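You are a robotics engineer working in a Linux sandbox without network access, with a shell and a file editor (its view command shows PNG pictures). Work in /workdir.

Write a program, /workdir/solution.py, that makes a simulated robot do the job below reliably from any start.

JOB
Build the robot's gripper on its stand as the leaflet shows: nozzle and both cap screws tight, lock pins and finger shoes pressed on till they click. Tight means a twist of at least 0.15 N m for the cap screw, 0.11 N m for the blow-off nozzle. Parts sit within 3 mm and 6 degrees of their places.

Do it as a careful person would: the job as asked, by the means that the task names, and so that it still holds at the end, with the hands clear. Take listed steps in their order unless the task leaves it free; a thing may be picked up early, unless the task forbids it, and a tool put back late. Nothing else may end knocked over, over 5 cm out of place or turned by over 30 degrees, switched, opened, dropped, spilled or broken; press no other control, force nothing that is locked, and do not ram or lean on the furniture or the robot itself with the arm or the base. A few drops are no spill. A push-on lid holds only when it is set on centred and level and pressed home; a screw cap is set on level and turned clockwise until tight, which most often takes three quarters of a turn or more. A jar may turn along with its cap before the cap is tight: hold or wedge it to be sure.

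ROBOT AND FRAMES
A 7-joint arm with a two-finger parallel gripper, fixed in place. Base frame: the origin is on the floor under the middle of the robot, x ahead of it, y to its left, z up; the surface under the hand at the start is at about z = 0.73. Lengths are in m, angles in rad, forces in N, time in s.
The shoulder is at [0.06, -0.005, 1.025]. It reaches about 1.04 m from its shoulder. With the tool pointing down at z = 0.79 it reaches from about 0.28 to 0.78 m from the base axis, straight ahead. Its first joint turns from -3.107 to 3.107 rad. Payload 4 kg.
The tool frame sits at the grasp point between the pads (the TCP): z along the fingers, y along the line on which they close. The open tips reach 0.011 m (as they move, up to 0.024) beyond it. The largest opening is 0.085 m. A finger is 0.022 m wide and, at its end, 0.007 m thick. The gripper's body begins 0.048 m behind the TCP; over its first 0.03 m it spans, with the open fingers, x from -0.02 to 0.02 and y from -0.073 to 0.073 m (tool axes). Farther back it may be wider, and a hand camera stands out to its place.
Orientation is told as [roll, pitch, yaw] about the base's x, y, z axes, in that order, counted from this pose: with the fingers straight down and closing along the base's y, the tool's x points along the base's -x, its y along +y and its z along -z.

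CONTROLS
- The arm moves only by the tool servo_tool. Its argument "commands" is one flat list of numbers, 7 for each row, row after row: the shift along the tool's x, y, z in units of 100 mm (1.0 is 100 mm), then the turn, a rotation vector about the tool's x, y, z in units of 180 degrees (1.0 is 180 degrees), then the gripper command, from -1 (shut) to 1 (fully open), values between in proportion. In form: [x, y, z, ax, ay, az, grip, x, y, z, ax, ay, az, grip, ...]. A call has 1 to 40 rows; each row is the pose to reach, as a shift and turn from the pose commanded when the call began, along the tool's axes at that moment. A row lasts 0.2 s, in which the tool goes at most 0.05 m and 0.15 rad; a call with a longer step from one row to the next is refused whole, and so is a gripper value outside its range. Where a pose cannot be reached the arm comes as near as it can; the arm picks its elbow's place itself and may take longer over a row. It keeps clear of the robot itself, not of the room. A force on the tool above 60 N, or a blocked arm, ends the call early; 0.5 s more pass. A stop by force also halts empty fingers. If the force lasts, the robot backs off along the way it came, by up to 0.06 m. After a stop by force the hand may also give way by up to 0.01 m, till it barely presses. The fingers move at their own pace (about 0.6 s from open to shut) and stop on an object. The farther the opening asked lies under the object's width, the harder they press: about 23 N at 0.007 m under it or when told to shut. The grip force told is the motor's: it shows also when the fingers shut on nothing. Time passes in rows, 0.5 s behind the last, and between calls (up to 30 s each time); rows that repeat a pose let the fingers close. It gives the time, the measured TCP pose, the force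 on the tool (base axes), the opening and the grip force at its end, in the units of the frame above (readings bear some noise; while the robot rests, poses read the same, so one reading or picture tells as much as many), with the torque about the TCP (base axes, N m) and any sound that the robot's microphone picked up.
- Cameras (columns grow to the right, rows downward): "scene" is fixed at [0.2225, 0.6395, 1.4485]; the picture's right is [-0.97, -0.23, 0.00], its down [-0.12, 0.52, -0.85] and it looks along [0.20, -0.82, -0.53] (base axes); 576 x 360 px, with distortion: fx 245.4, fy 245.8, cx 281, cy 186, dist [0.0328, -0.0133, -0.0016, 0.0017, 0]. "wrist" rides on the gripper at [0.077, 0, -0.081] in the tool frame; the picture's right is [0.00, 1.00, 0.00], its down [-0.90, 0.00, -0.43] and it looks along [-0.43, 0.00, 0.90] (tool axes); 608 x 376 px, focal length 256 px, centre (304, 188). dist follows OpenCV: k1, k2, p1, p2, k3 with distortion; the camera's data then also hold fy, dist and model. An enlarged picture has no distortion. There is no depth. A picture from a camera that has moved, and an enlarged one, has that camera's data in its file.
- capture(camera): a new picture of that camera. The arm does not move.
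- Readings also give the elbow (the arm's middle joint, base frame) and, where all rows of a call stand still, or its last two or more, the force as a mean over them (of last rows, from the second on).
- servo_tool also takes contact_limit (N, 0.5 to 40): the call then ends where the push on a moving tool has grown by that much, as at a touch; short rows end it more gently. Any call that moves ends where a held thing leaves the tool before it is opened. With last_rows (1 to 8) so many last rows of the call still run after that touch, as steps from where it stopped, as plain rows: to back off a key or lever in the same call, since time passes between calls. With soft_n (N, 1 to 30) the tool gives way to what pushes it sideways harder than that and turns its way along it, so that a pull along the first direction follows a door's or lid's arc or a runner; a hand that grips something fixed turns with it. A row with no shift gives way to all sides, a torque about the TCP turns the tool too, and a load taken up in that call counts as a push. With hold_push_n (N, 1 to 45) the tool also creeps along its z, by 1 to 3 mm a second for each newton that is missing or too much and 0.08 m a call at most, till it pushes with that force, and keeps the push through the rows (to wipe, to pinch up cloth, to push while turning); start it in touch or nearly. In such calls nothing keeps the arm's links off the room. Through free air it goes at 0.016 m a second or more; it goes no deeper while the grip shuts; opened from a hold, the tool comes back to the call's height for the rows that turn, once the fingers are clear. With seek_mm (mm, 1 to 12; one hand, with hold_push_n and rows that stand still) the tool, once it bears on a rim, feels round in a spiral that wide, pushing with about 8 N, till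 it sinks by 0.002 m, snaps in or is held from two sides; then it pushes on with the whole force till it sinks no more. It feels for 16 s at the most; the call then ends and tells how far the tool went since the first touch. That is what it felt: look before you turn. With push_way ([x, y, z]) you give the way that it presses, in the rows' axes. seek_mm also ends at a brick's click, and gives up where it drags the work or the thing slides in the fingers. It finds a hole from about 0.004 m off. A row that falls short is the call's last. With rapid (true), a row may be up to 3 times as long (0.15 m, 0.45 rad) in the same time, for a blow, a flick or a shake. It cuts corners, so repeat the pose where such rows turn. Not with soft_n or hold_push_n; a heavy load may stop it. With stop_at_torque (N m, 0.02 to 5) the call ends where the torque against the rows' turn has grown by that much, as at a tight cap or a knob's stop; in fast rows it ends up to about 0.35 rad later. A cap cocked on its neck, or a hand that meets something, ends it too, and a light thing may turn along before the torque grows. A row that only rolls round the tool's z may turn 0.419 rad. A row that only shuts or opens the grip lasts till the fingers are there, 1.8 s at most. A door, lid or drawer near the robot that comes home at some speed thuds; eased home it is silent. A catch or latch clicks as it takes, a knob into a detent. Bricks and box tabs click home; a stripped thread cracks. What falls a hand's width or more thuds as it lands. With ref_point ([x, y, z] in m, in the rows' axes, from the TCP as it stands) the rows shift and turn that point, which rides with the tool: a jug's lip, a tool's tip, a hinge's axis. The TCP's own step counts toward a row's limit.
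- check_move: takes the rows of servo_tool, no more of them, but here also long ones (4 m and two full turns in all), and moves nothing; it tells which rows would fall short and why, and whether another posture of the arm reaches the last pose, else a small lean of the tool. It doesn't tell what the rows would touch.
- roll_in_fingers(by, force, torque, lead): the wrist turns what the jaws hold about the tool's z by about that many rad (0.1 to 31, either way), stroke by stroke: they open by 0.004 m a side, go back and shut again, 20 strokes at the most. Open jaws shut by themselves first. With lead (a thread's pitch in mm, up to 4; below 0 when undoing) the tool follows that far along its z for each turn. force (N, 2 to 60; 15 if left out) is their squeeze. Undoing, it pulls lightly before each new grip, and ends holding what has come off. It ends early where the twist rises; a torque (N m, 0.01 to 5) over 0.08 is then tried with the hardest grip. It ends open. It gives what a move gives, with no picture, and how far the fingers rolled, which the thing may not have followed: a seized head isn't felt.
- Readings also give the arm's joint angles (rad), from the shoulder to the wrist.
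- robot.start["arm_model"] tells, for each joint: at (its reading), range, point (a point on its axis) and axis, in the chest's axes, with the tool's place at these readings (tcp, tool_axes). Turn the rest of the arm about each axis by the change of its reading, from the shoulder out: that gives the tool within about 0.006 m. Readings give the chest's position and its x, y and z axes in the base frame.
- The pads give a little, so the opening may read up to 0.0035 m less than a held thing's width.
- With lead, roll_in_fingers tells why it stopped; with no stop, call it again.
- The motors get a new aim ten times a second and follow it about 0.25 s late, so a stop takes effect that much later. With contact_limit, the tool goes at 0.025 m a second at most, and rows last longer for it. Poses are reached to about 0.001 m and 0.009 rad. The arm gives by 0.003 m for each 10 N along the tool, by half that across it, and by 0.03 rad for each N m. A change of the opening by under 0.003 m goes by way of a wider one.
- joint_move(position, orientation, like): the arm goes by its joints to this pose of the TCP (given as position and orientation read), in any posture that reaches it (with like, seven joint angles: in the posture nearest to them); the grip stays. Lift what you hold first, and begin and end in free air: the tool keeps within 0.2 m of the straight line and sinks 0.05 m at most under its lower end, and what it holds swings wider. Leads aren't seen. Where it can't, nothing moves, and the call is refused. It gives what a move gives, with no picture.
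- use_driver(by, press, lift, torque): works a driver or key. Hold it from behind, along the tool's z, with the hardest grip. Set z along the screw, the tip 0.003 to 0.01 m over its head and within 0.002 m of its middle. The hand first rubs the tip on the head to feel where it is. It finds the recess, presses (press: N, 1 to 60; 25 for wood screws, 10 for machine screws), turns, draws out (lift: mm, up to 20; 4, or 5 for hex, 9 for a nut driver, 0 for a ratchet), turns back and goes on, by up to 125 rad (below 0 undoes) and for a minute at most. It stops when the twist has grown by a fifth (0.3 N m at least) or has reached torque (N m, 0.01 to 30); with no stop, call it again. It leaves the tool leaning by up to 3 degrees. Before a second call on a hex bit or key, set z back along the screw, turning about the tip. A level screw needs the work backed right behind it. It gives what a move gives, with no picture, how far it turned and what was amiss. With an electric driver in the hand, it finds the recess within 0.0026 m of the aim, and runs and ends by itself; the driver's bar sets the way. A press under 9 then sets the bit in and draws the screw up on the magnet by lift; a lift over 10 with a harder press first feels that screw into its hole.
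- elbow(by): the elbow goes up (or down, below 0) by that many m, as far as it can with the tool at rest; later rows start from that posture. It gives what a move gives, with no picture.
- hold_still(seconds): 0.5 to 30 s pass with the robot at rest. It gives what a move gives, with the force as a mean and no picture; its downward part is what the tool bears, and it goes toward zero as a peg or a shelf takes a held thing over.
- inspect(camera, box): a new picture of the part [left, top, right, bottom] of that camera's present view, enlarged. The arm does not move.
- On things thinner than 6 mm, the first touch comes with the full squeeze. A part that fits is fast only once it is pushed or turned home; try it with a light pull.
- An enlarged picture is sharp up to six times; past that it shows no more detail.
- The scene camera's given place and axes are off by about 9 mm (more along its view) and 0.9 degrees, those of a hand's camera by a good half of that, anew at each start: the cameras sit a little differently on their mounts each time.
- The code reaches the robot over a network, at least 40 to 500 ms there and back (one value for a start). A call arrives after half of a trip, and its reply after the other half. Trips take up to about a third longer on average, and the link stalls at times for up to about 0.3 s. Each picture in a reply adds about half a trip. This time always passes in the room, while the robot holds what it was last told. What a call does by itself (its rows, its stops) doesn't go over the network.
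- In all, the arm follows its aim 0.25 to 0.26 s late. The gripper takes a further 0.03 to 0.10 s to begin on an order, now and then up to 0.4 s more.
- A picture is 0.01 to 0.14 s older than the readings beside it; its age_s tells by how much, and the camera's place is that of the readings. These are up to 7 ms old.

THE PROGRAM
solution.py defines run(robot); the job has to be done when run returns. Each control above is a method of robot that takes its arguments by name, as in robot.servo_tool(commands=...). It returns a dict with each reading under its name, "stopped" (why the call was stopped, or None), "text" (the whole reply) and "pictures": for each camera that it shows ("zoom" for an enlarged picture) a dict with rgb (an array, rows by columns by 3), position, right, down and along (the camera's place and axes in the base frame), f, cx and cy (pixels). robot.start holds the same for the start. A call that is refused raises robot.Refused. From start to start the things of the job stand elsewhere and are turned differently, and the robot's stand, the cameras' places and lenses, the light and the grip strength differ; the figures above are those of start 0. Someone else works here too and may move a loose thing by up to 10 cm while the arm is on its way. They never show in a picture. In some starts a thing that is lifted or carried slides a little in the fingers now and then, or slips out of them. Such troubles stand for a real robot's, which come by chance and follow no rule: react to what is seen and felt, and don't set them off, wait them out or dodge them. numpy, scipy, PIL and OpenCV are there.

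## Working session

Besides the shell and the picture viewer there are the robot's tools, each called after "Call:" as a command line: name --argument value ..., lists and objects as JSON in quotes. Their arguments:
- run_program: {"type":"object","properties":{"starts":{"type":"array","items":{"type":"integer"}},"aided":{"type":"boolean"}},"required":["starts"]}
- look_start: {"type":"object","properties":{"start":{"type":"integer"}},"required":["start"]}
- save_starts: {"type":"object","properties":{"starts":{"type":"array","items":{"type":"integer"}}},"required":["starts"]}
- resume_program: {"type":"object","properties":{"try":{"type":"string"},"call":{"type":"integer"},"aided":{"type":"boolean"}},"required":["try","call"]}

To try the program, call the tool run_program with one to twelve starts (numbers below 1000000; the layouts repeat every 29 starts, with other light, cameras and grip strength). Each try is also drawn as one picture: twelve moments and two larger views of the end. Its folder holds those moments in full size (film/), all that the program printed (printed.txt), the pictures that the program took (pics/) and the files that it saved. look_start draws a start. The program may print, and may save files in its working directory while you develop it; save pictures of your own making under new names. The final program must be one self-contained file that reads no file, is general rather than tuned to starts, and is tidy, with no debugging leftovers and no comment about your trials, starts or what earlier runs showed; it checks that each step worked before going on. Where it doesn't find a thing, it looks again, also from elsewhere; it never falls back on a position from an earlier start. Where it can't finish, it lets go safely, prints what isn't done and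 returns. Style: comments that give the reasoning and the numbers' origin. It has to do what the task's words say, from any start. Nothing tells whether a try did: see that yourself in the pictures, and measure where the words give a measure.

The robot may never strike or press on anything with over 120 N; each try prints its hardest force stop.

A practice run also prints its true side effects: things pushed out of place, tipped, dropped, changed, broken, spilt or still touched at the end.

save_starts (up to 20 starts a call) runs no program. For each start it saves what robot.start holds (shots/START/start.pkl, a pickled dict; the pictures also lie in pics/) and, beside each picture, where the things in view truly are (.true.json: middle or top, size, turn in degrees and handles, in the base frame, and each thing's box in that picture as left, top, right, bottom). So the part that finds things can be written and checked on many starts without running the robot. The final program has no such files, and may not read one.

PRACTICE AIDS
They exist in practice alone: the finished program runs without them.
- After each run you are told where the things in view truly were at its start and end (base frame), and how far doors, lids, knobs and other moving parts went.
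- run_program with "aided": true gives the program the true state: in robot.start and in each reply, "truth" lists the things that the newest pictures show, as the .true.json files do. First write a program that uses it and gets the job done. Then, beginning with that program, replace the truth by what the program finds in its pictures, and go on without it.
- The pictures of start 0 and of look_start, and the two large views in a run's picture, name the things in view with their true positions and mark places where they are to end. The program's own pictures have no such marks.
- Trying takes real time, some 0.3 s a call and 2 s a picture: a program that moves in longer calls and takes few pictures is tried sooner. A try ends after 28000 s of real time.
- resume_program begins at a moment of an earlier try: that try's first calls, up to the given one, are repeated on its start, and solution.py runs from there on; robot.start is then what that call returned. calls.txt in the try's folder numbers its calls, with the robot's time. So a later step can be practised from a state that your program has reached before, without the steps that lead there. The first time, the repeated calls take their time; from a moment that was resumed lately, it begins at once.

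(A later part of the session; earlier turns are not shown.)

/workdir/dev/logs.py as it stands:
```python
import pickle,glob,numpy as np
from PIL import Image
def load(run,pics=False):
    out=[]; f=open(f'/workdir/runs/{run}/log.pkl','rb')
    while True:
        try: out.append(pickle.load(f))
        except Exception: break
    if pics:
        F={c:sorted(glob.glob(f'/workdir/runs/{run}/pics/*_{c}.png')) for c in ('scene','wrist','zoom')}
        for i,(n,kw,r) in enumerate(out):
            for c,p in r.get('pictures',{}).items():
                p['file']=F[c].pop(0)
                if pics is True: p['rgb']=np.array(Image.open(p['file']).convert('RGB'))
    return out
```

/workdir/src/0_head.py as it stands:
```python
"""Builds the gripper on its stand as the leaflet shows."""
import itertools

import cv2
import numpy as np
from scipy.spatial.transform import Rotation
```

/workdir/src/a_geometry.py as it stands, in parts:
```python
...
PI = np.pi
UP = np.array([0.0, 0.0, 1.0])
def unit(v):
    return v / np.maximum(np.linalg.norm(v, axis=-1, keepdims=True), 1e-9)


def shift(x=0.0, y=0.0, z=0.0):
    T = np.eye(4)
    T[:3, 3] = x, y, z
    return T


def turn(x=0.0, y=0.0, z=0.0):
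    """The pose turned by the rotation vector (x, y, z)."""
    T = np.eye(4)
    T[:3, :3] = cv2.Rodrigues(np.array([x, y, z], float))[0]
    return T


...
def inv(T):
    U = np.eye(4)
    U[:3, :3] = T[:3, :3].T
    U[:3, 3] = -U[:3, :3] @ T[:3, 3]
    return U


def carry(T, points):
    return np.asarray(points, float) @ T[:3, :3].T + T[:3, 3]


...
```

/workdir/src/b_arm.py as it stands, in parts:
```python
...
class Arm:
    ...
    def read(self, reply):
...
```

View /workdir/pics/a.png

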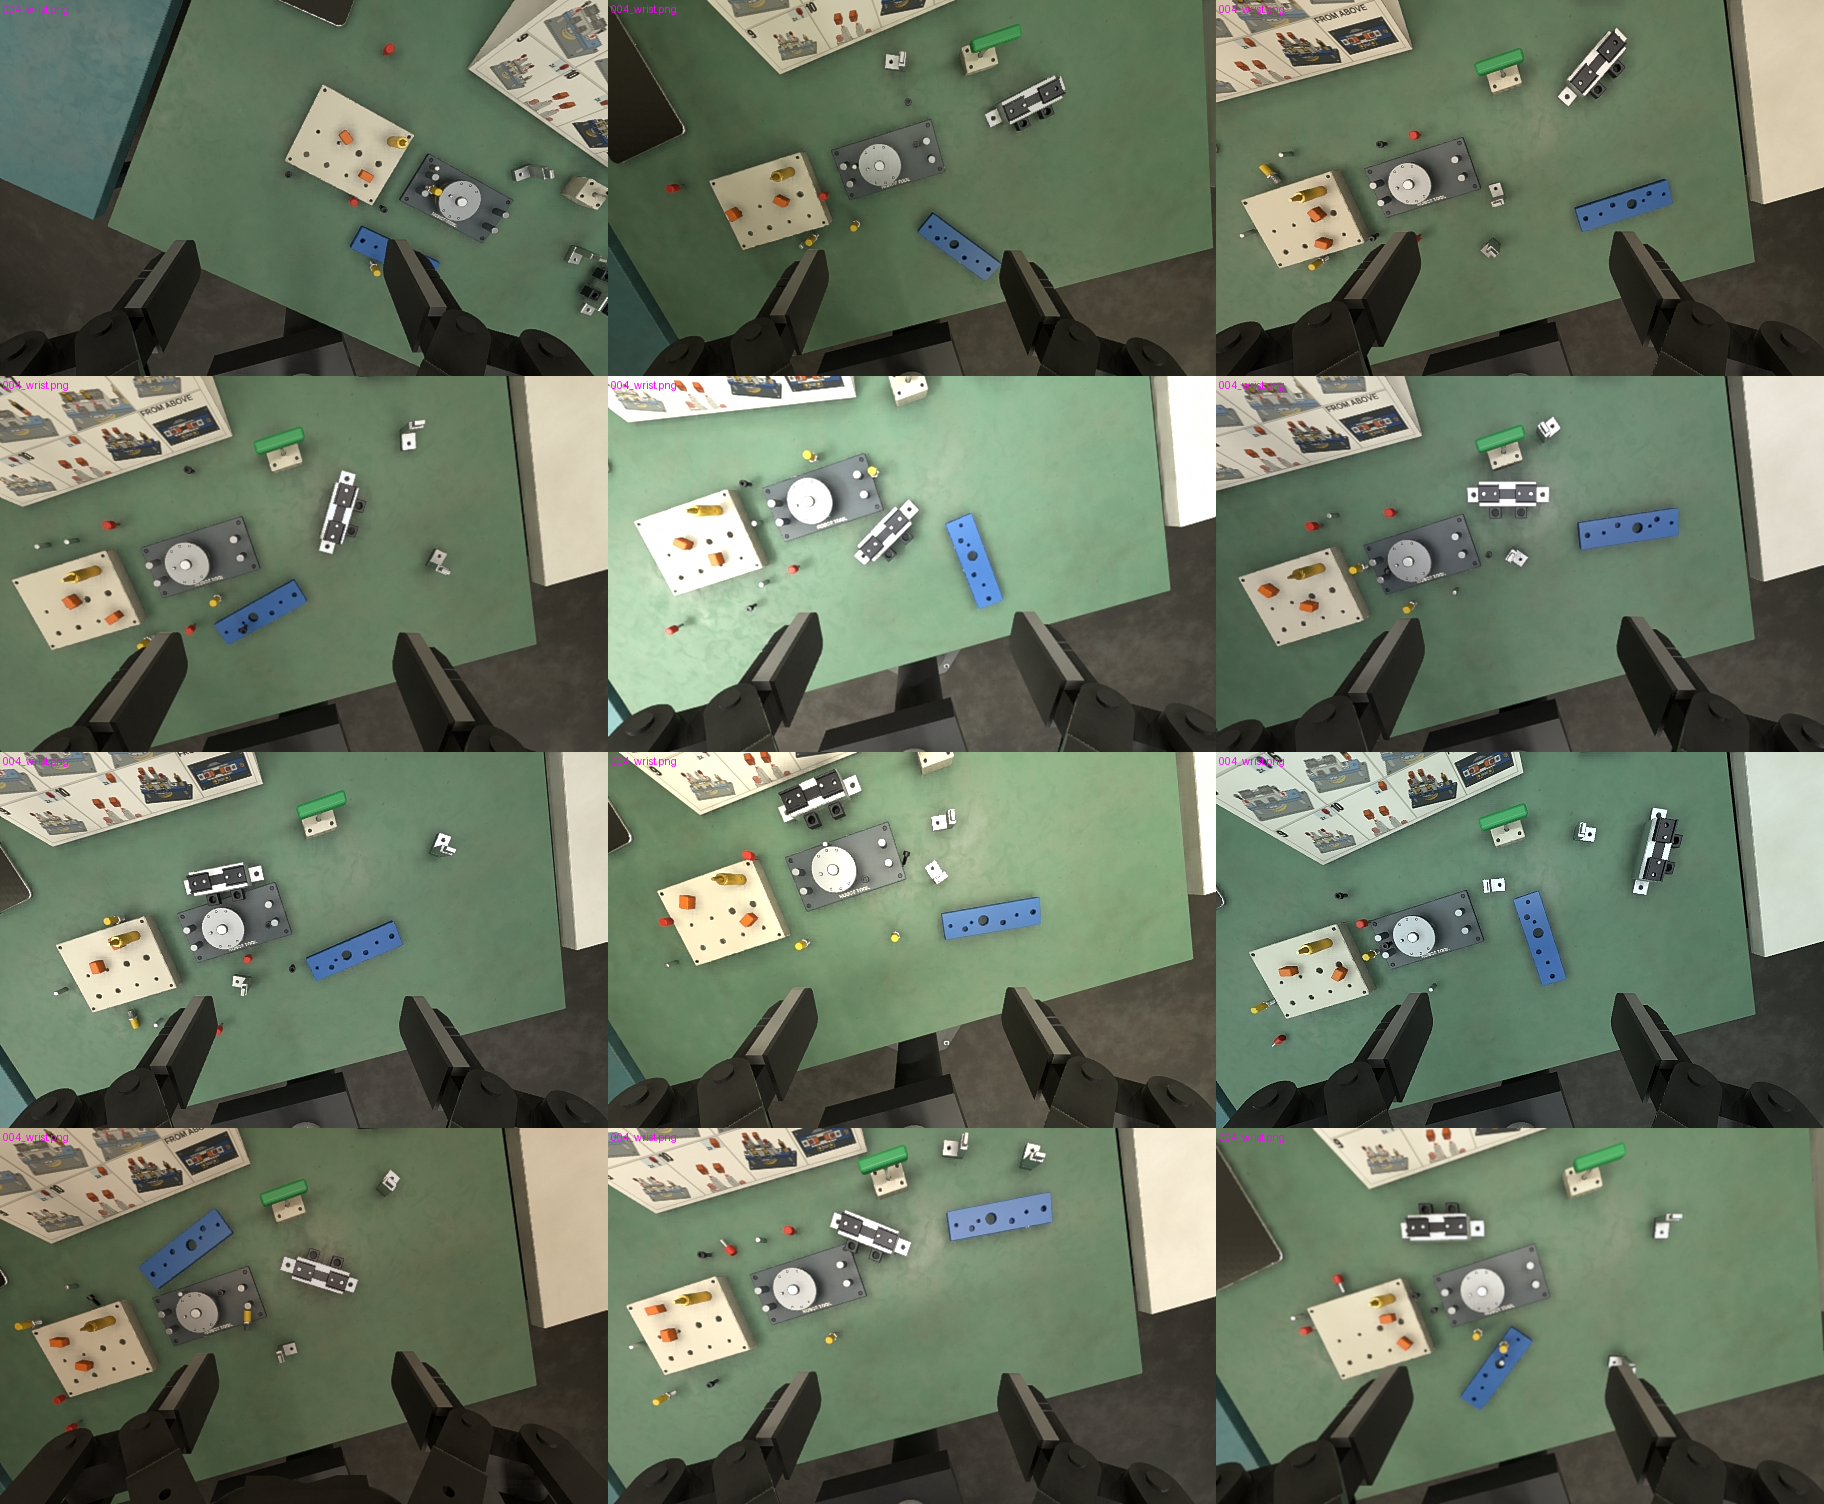

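```bash
cd /workdir
cat > src/c_shapes.py <<'E'
# ---------------------------------------------------------------- the things

# Materials. Steel shows as BRIGHT where it faces up and as MIRROR (anything at all) elsewhere.
MAT, SLATE, CREAM, BLUE, RED, ORANGE, YELLOW, BRASS, GREEN, BLACK, BRIGHT, MIRROR, STEEL, OTHER = range(14)


def box(x0, x1, y0, y1, z0, z1, material):
    return (x0 + x1) / 2, (y0 + y1) / 2, abs(x1 - x0) / 2, abs(y1 - y0) / 2, z0, z1, 0, material


def rod(x, y, radius, z0, z1, material):
    return x, y, radius, radius, z0, z1, 1, material


class Shape:
    """A rigid thing made of boxes and upright rods, with round marks (holes) on its faces."""

    def __init__(self, name, solids, marks=()):
        self.name = name
        self.solids = np.array(solids, float)
        self.marks = np.array(marks, float).reshape(-1, 5)              # x, y, z, radius, material
        x, y, hx, hy, z0, z1 = self.solids[:, :6].T
        self.low, self.high = np.c_[x - hx, y - hy, z0], np.c_[x + hx, y + hy, z1]
        self.round = self.solids[:, 6] > 0
        self.middle = (self.low.min(0) + self.high.max(0)) / 2
        self.radius = np.linalg.norm(self.high.max(0) - self.middle)
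        self.spins = bool(self.round.all() and not self.solids[:, :2].any())

    @staticmethod
    def rim(solid, spacing):
        """Points round a solid's outline, and the outline's direction at each."""
        x, y, hx, hy, _, _, is_round = solid[:7]
        if is_round:
            a = np.linspace(0, 2 * PI, max(12, int(2 * PI * hx / spacing)), endpoint=False)
            return np.c_[x + hx * np.cos(a), y + hx * np.sin(a)], np.c_[-np.sin(a), np.cos(a)]
        corners = np.array([x, y]) + np.array([[-1, -1], [1, -1], [1, 1], [-1, 1], [-1, -1]]) * (hx, hy)
        sides = [np.linspace(a, b, max(2, int(np.linalg.norm(b - a) / spacing)), endpoint=False)
                 for a, b in zip(corners, corners[1:])]
        return np.vstack(sides), np.vstack([unit(s[1] - s[0]) + 0 * s for s in sides])

    @functools.cached_property
    def skin(self):
        """Points on the surface, so dense that no finger fits between them."""
        spacing = float(np.clip(self.radius / 25, 2.5, 12))
        points = []
        for solid in self.solids:
            x, y, hx, hy, z0, z1, is_round = solid[:7]
            rim = self.rim(solid, spacing)[0]
            cap = np.mgrid[-hx:hx:1.6 * spacing, -hy:hy:1.6 * spacing].reshape(2, -1).T
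            cap = (cap[np.hypot(*cap.T) < hx] if is_round else cap) + (x, y)
            layers = [(rim, z) for z in np.linspace(z0, z1, 2 + int((z1 - z0) / (1.6 * spacing)))]
            points += [np.c_[p, np.full(len(p), z)] for p, z in layers + [(cap, z0), (cap, z1)]]
        points = np.vstack(points)
        return points[self.distance(points) > -0.01]

    @functools.cached_property
    def edges(self):
        """Points and directions along the edges that are the same from every side."""
        spacing = float(np.clip(self.radius / 14, 1.0, 5))
        points, ways = [], []
        circles = [rod(x, y, r, z, z, material) for x, y, z, r, material in self.marks]
        for solid in [*self.solids, *circles]:
            rim, way = self.rim(solid, spacing)
            corner = np.zeros(len(rim), bool) if solid[6] else (way != np.roll(way, 1, 0)).any(1)
            for z in {solid[4], solid[5]}:
                points.append(np.c_[rim, np.full(len(rim), z)][~corner])
                ways.append(np.c_[way, np.zeros(len(way))][~corner])
            for z in np.arange(solid[4] + spacing, solid[5] - spacing / 2, spacing):
                points.append(np.c_[rim, np.full(len(rim), z)][corner])
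                ways.append(np.tile(UP, (corner.sum(), 1)))
        return np.vstack(points), np.vstack(ways)

    def flanks(self, eye):
        """Points and directions along the two sides of each rod as it is seen from eye."""
        points = [np.zeros((0, 3))]
        for x, y, r, _, z0, z1 in self.solids[self.round, :6]:
            towards = np.arctan2(eye[1] - y, eye[0] - x)
            spread = np.arccos(min(1.0, r / (np.hypot(eye[0] - x, eye[1] - y) + 1e-9)))
            z = np.arange(z0 + 1, z1 - 0.5, float(np.clip(self.radius / 14, 1.0, 5)))
            points += [np.c_[np.tile((x + r * np.cos(a), y + r * np.sin(a)), (len(z), 1)), z]
                       for a in (towards - spread, towards + spread)]
        points = np.vstack(points)
        return points, np.tile(UP, (len(points), 1))

    def distance(self, points):
        """How far each point lies outside the shape (below 0: inside)."""
        offset = points[:, None] - (self.low + self.high) / 2
        out = np.abs(offset) - (self.high - self.low) / 2
        if self.round.any():
            out[:, self.round, 0] = np.hypot(*offset[:, self.round, :2].T).T - self.solids[self.round, 2]
            out[:, self.round, 1] = -1e3
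        return (np.sqrt((np.maximum(out, 0) ** 2).sum(2)) + np.minimum(out.max(2), 0)).min(1)

    def hit(self, eye, rays, up):
        """For unit rays from eye: the length to the first hit (inf for none) and the material there."""
        rays = np.where(np.abs(rays) < 1e-9, 1e-9, rays)
        a, b = (self.low - eye) / rays[:, None], (self.high - eye) / rays[:, None]
        enter, leave = np.minimum(a, b), np.maximum(a, b)
        if self.round.any():
            offset, flat = eye[:2] - self.solids[self.round, :2], (rays[:, :2] ** 2).sum(1)[:, None]
            half = -(rays[:, :2] @ offset.T) / flat
            square = half ** 2 - ((offset ** 2).sum(1) - self.solids[self.round, 2] ** 2) / flat
            root = np.where(square > 0, np.sqrt(np.abs(square)), -1.0)
            enter[:, self.round, :2], leave[:, self.round, :2] = (half - root)[..., None], (half + root)[..., None]
        length = enter.max(2)
        length[(length > leave.min(2)) | (length < 0)] = np.inf
        each, first = np.arange(len(rays)), length.argmin(1)
        length, face = length[each, first], enter[each, first].argmax(1)
        points = eye + rays * np.minimum(length, 1e4)[:, None]
        rise = -np.sign(rays[each, face]) * up[face]
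        curved = self.round[first] & (face < 2)
        rise[curved] = unit(points[curved, :2] - self.solids[first[curved], :2]) @ up[:2]
        material = self.solids[first, 7].astype(int)
        material = np.where(material == STEEL, np.where(rise > 0.9, BRIGHT, MIRROR), material)
        for x, y, z, r, paint in self.marks:
            material[(np.hypot(points[:, 0] - x, points[:, 1] - y) < r) & (np.abs(points[:, 2] - z) < 0.1)] = paint
        return length, material


def both(make):
    """The solids that make(side) gives for the left and for the right side."""
    return make(-1) + make(1)


# Sizes as measured in close pictures. Each origin lies in the middle of the foot; x runs along
# the stand towards the nozzle. The stand's origin lies under its flange, the plate's in its big hole.
STAND = Shape("stand",
              [box(-89, 119, -54, 54, 0, 10, SLATE), rod(0, 0, 40, 10, 40, STEEL), rod(0, 0, 9.6, 40, 50, STEEL),
               rod(-24, 0, 3, 40, 48, STEEL)] + both(lambda s: [rod(x, 18 * s, 7, 10, 40, STEEL) for x in (-68, 97.5)]),
              [(35 * np.cos(a), 35 * np.sin(a), 40, 2.6, OTHER) for a in np.radians([60, 90, 120, 240, 270, 300])])
TRAY_HOLES = {"lock pin": ([(-66, 0), (-22, 0)], 4.1), "jaw sensor": ([(22, 0), (66, 0)], 7.1),
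              "dowel": ([(-66, -48), (-22, -48)], 6.1), "cap screw": ([(22, -48), (66, -48)], 4.5),
              "nozzle": ([(66, 48)], 5.5)}
TRAY = Shape("tray", [box(-97.2, 97.2, -77.8, 77.8, 0, 28, CREAM)],
             [(x, y, 28, r, OTHER) for holes, r in TRAY_HOLES.values() for x, y in holes])
HOLDER = Shape("key holder", [box(-28, 28, -22, 22, 0, 34, CREAM)])
LEAFLET = Shape("leaflet", [box(-210, 210, 0, 12, 0, 297, CREAM)])
KEY = Shape("hex key", [rod(0, 0, 3.2, 0, 108, STEEL), box(-36, 36, -9, 9, 108, 124, GREEN)])
PLATE = Shape("adapter plate", [box(-80.5, 112.5, -27, 27, 0, 14, BLUE)],
              [(0, 0, 14, 10.5, OTHER)])
BODY = Shape("gripper body",
             [box(-52, 52, -22, 22, 0, 39, STEEL), box(-14, 14, -9, 9, 39, 40.5, BLACK)]
             + both(lambda s: [box(52 * s, 78 * s, -13.5, 13.5, 0, 8, STEEL), rod(21 * s, 0, 3, 46, 53, STEEL),
                               box(14 * s, 52 * s, -15.5, 15.5, 39, 46, BLACK),
                               box(14 * s, 52 * s, 12.5, 15.5, 46, 50, BLACK),
                               box(14 * s, 52 * s, -15.5, -12.5, 46, 50, BLACK),
                               box(13 * s, 35 * s, -44, -22, 8, 26, BLACK)]),
             both(lambda s: [(66 * s, 0, 8, 4.6, OTHER), (42 * s, 0, 46, 3.8, OTHER)]))
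FINGER = Shape("finger", [box(-19, 19, -12, 12, 0, 12, STEEL), box(-19, -7, -12, 12, 12, 44, STEEL),
                          box(-17, -9, -8, 8, 44, 56, STEEL)], [(9, 0, 12, 4, OTHER)])
DOWEL = Shape("dowel", [rod(0, 0, 5, 0, 26, STEEL)])
SCREW = Shape("cap screw", [rod(0, 0, 3.7, 0, 18, BLACK), rod(0, 0, 6.5, 18, 26, BLACK)])
NOZZLE = Shape("nozzle", [rod(0, 0, 4.7, 0, 11, BRASS), rod(0, 0, 10, 11, 65, BRASS), rod(0, 0, 3, 65, 83, BRASS)])
SENSOR = Shape("jaw sensor", [rod(0, 0, 5.7, 0, 14, STEEL), rod(0, 0, 8.6, 14, 17, STEEL), rod(0, 0, 7, 17, 43, YELLOW)])
PIN = Shape("lock pin", [rod(0, 0, 3, 0, 18, STEEL), rod(0, 0, 8, 18, 35, RED)])
SHOE = Shape("finger shoe", [box(-8, 8, -12, 12, 0, 19, ORANGE)])


class Thing:
    def __init__(self, shape, pose):
        self.shape, self.pose = shape, pose

    @property
    def middle(self):
        return carry(self.pose, self.shape.middle)

    def skin(self):
        return carry(self.pose, self.shape.skin)

    def distance(self, points):
        return self.shape.distance(carry(inv(self.pose), points))


def cast(things, eye, rays):
    """What unit rays from eye meet first: the length, the material and the thing's index (-1: none)."""
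    length, material, owner = np.full(len(rays), np.inf), np.full(len(rays), MAT), np.full(len(rays), -1)
    for index, thing in enumerate(things):
        offset = thing.middle - eye
        near = np.flatnonzero(offset @ offset - (rays @ offset) ** 2 < thing.shape.radius ** 2)
        if len(near):
            R = thing.pose[:3, :3]
            hit, paint = thing.shape.hit((eye - thing.pose[:3, 3]) @ R, rays[near] @ R, R[2])
            first = hit < length[near]
            length[near[first]], material[near[first]], owner[near[first]] = hit[first], paint[first], index
    return length, material, owner


def tip_reach(opening):
    """How far the finger tips lie beyond the TCP: they swing on links 57.5 mm long."""
    return np.sqrt(57.5 ** 2 - (opening / 2 - 5.7) ** 2) - 33.0


@functools.lru_cache(None)
def hand_shape(narrow, wide):
    """The room that the hand takes, in the tool's frame, at any opening from narrow to wide."""
    inner, outer, tip = narrow / 2, wide / 2, tip_reach(narrow)
    return Shape("hand", both(lambda s: [
        box(-11, 11, s * inner, s * (outer + 7.5), tip - 40, tip, OTHER),                 # pad
        box(-11, 11, s * inner, s * (outer + 13.5), tip - 40, tip - 4, OTHER),            # its bracket
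        box(-13.5, 13.5, s * (inner + 3), s * (outer + 19), tip - 50, tip - 20, OTHER),
        box(-13.5, 13.5, s * (inner + 3), s * (outer + 32), tip - 60, tip - 34, OTHER),   # knuckle
        box(-20, 20, s * inner, s * (outer + 20), tip - 80, tip - 42, OTHER)])            # inner link
        + [box(-20, 20, -73, 73, -110, -48, OTHER), rod(0, 0, 43, -260, -66, OTHER),
           box(-56, -30, -20, 20, -130, -70, OTHER), box(30, 100, -15, 15, -125, -75, OTHER),   # camera
           box(30, 82, -47, 47, -170, -132, OTHER)])


E
sed -i 's/^import itertools/import functools\nimport itertools/' src/0_head.py
cat > dev/common.py <<'E'
import sys,glob,types,numpy as np
sys.path.insert(0,'/workdir/dev')
from logs import load
from PIL import Image
exec(compile(''.join(open(f).read() for f in sorted(glob.glob('/workdir/src/*.py'))),'/workdir/dev/_all.py','exec'),globals())
open('/workdir/dev/_all.py','w').write(''.join(open(f).read() for f in sorted(glob.glob('/workdir/src/*.py'))))
np.set_printoptions(suppress=True,precision=2,linewidth=170)
TS={'plate':(PLATE,(15.5,0,7)),'body':(BODY,(0,-10.5,26)),'finger':(FINGER,(0,0,28)),'pin':(PIN,(0,0,17.5)),'sensor':(SENSOR,(0,0,21.5)),'dowel':(DOWEL,(0,0,13)),'screw':(SCREW,(0,0,13)),'nozzle':(NOZZLE,(0,0,41.5)),'shoe':(SHOE,(0,0,9.5)),'key':(KEY,(0,0,62))}
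STARTS=(6,7,8,9,20,21,22,23,24,25,27,28)
def true_things(L):
    o={}
    for n,k,r in L:
        for t in r.get('truth',[]): o[t['name'],tuple(t['centre'])]=t
    out=[]
    for t in o.values():
        k=t['name'].split()[-1]; T=shift(*np.array(t['centre'])*1000)@turn(z=np.radians(t['yaw']))
        if k in TS: th=Thing(TS[k][0],T@shift(*-np.array(TS[k][1]))); th.tilt=t['tilt']; th.centre=T[:3,3]; out.append(th)
        if k=='nozzle': S=shift(T[0,3],T[1,3],730)@turn(z=np.radians(t['yaw']))@shift(173.8,-37.2)
        if k=='leaflet': th=Thing(LEAFLET,T@shift(0,-96.5,-133)@turn(x=-0.468)); th.tilt=0; th.centre=T[:3,3]; out.append(th)
    fx=[Thing(STAND,S),Thing(TRAY,S@shift(-240.3,-10.3)),Thing(HOLDER,S@shift(230.2,132.8))]
    for f in fx: f.tilt=0; f.centre=f.middle
    return fx+out
def save(ims,cols=2,f='/workdir/pics/a.png'):
    h=max(i.shape[0] for i in ims); w=max(i.shape[1] for i in ims)
    ims=[np.pad(i,((0,h-i.shape[0]+2),(0,w-i.shape[1]+2),(0,0))) for i in ims]; ims+=[ims[0]*0]*(-len(ims)%cols)
    Image.fromarray(np.vstack([np.hstack(ims[i:i+cols]) for i in range(0,len(ims),cols)])).save(f)
E
cat > dev/c1.py <<'E'
from common import *
import pickle
D=[]
for s in STARTS:
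    L=load(f'016_start{s}',True); TH=true_things(L)
    for n,k,r in L:
        if n!='inspect': continue
        p=r['pictures']['zoom']; rgb=p['rgb']; R=np.array([p['right'],p['down'],p['along']]).T; o=p['position']*1000
        v,u=np.mgrid[0:rgb.shape[0]:2,0:rgb.shape[1]:2]; rays=unit(np.stack([(u-p['cx']+.5)/p['f'],(v-p['cy']+.5)/p['f'],1+0*u],-1)).reshape(-1,3)@R.T
        ln,mat,own=cast(TH,o,rays); P=o+rays*((730-o[2])/rays[:,2:]); q=carry(inv(TH[0].pose),P)
        mat[(own<0)&((np.abs(q[:,0]-30)>430)|(np.abs(q[:,1]+30)>220))]=OTHER
        for i,t in enumerate(TH):
            if t.tilt>5 or t.shape is LEAFLET: mat[own==i]=OTHER
        key=(mat+20*(own+1)).reshape(v.shape).astype(np.float32); ker=np.ones((5,5),np.uint8)
        pure=(cv2.erode(key,ker)==cv2.dilate(key,ker)).ravel(); px=rgb[::2,::2].reshape(-1,3).astype(float)
        if (pure&(mat==MAT)).sum()<2000: continue
        ref=np.median(px[pure&(mat==MAT)],0)
        for m in range(12):
            i=np.flatnonzero(pure&(mat==m))
            if len(i): i=np.random.choice(i,min(len(i),40),False); D.append(np.c_[px[i],np.tile(ref,(len(i),1)),np.full(len(i),m),np.full(len(i),s)])
D=np.vstack(D); np.save('/workdir/dev/col.npy',D)
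for s in STARTS: d=D[D[:,7]==s]; print(s,np.percentile(d[:,4],[0,50,100]),np.median(d[:,3]/d[:,4]),np.median(d[:,5]/d[:,4]),np.std(d[:,3]/d[:,4]))
X=np.log((D[:,:3]+8)/(D[:,3:6]+8)); F=np.c_[X[:,0]-X[:,1],X[:,2]-X[:,1],X.mean(1)]
for m,n in enumerate('MAT SLATE CREAM BLUE RED ORANGE YELLOW BRASS GREEN BLACK BRIGHT MIRROR'.split()):
    f=F[D[:,6]==m]; print(n,len(f),*[np.percentile(f[:,k],[3,25,50,75,97]) for k in range(3)])
im=np.full((700,1500,3),255,np.uint8); C=[(0,120,0),(90,90,140),(220,200,120),(0,0,255),(255,0,0),(255,130,0),(230,230,0),(130,90,0),(0,230,0),(0,0,0),(0,200,255),(255,0,255)]
for i in np.random.permutation(len(D)):
    c=C[int(D[i,6])]
    cv2.circle(im,(int(250+F[i,0]*260),int(300-F[i,1]*220)),1,c,-1); cv2.circle(im,(int(1000+(F[i,0]+F[i,1])*250),int(250-F[i,2]*200)),1,c,-1)
Image.fromarray(im).save('/workdir/pics/a.png')
E
time python3 dev/c1.py
```

```text
6 [ 99. 117. 131.] 0.75 0.8333333333333334 0.009077738204298183
7 [ 75.  90. 112.] 0.898876404494382 0.7444444444444445 0.015021449328722123
8 [113. 121. 134.] 0.849624060150376 0.7950819672131147 0.01208868184372571
9 [103. 118. 135.] 0.84 0.7886178861788617 0.006886121947709519
20 [ 98. 105. 112.] 0.8108108108108109 0.7959183673469388 0.008452634725751957
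21 [ 81.  96. 117.] 0.8181818181818182 0.7446808510638298 0.010659816946175241
22 [ 95. 103. 116.] 0.8526315789473684 0.7647058823529411 0.0077761714714924945
23 [ 99. 113. 123.] 0.8440366972477065 0.7804878048780488 0.010152413511552426
24 [143. 163. 185.] 0.8095238095238095 0.8116883116883117 0.006975236315516937
25 [ 95. 104. 128.] 0.8214285714285714 0.8373983739837398 0.012375071368479321
27 [111. 130. 143.] 0.8181818181818182 0.8099173553719008 0.006808570626890795
28 [116. 139. 164.] 0.8389261744966443 0.7718120805369127 0.012357889648949894
MAT 12480 [-0.04 -0.01  0.    0.02  0.06] [-0.03 -0.01  0.    0.01  0.04] [-0.27 -0.05  0.    0.03  0.11]
SLATE 5760 [0.05 0.12 0.13 0.15 0.18] [0.08 0.18 0.19 0.2  0.21] [-0.62 -0.23 -0.12 -0.02  0.18]
CREAM 5882 [0.01 0.2  0.21 0.23 0.24] [-0.02  0.03  0.07  0.08  0.15] [-0.58 -0.12  0.48  0.59  0.65]
BLUE 3520 [-0.38 -0.19 -0.13 -0.07  0.02] [0.08 0.5  0.55 0.58 0.64] [-1.12 -0.08  0.04  0.11  0.27]
RED 3068 [0.   0.86 1.04 1.19 1.41] [-0.14 -0.02  0.03  0.07  0.1 ] [-0.86 -0.42 -0.14  0.01  0.14]
ORANGE 1957 [0.23 0.72 0.78 0.81 0.87] [-0.74 -0.5  -0.43 -0.36  0.07] [-0.62 -0.09  0.07  0.13  0.39]
YELLOW 3361 [0.   0.2  0.34 0.36 0.4 ] [-1.29 -0.94 -0.76 -0.22  0.18] [-0.68 -0.36 -0.01  0.26  0.43]
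BRASS 2024 [0.21 0.37 0.41 0.44 0.56] [-1.16 -0.67 -0.56 -0.35  0.07] [-0.66 -0.13  0.01  0.16  0.58]
GREEN 1162 [-0.87 -0.69 -0.44 -0.34  0.19] [-0.43 -0.37 -0.25 -0.21  0.05] [-0.81 -0.43 -0.15  0.04  0.27]
BLACK 5573 [-0.05  0.12  0.17  0.19  0.23] [-0.01  0.13  0.2   0.22  0.25] [-1.95 -0.96 -0.45 -0.23  0.07]
BRIGHT 7806 [0.09 0.17 0.18 0.19 0.21] [0.05 0.17 0.18 0.19 0.24] [-0.42  0.43  0.59  0.72  0.89]
MIRROR 6485 [-0.03  0.05  0.11  0.15  0.2 ] [-0.03  0.07  0.16  0.2   0.24] [-1.23 -0.81 -0.52 -0.23  0.64]
real	0m44.644s
user	0m49.999s
sys	0m2.023s
```

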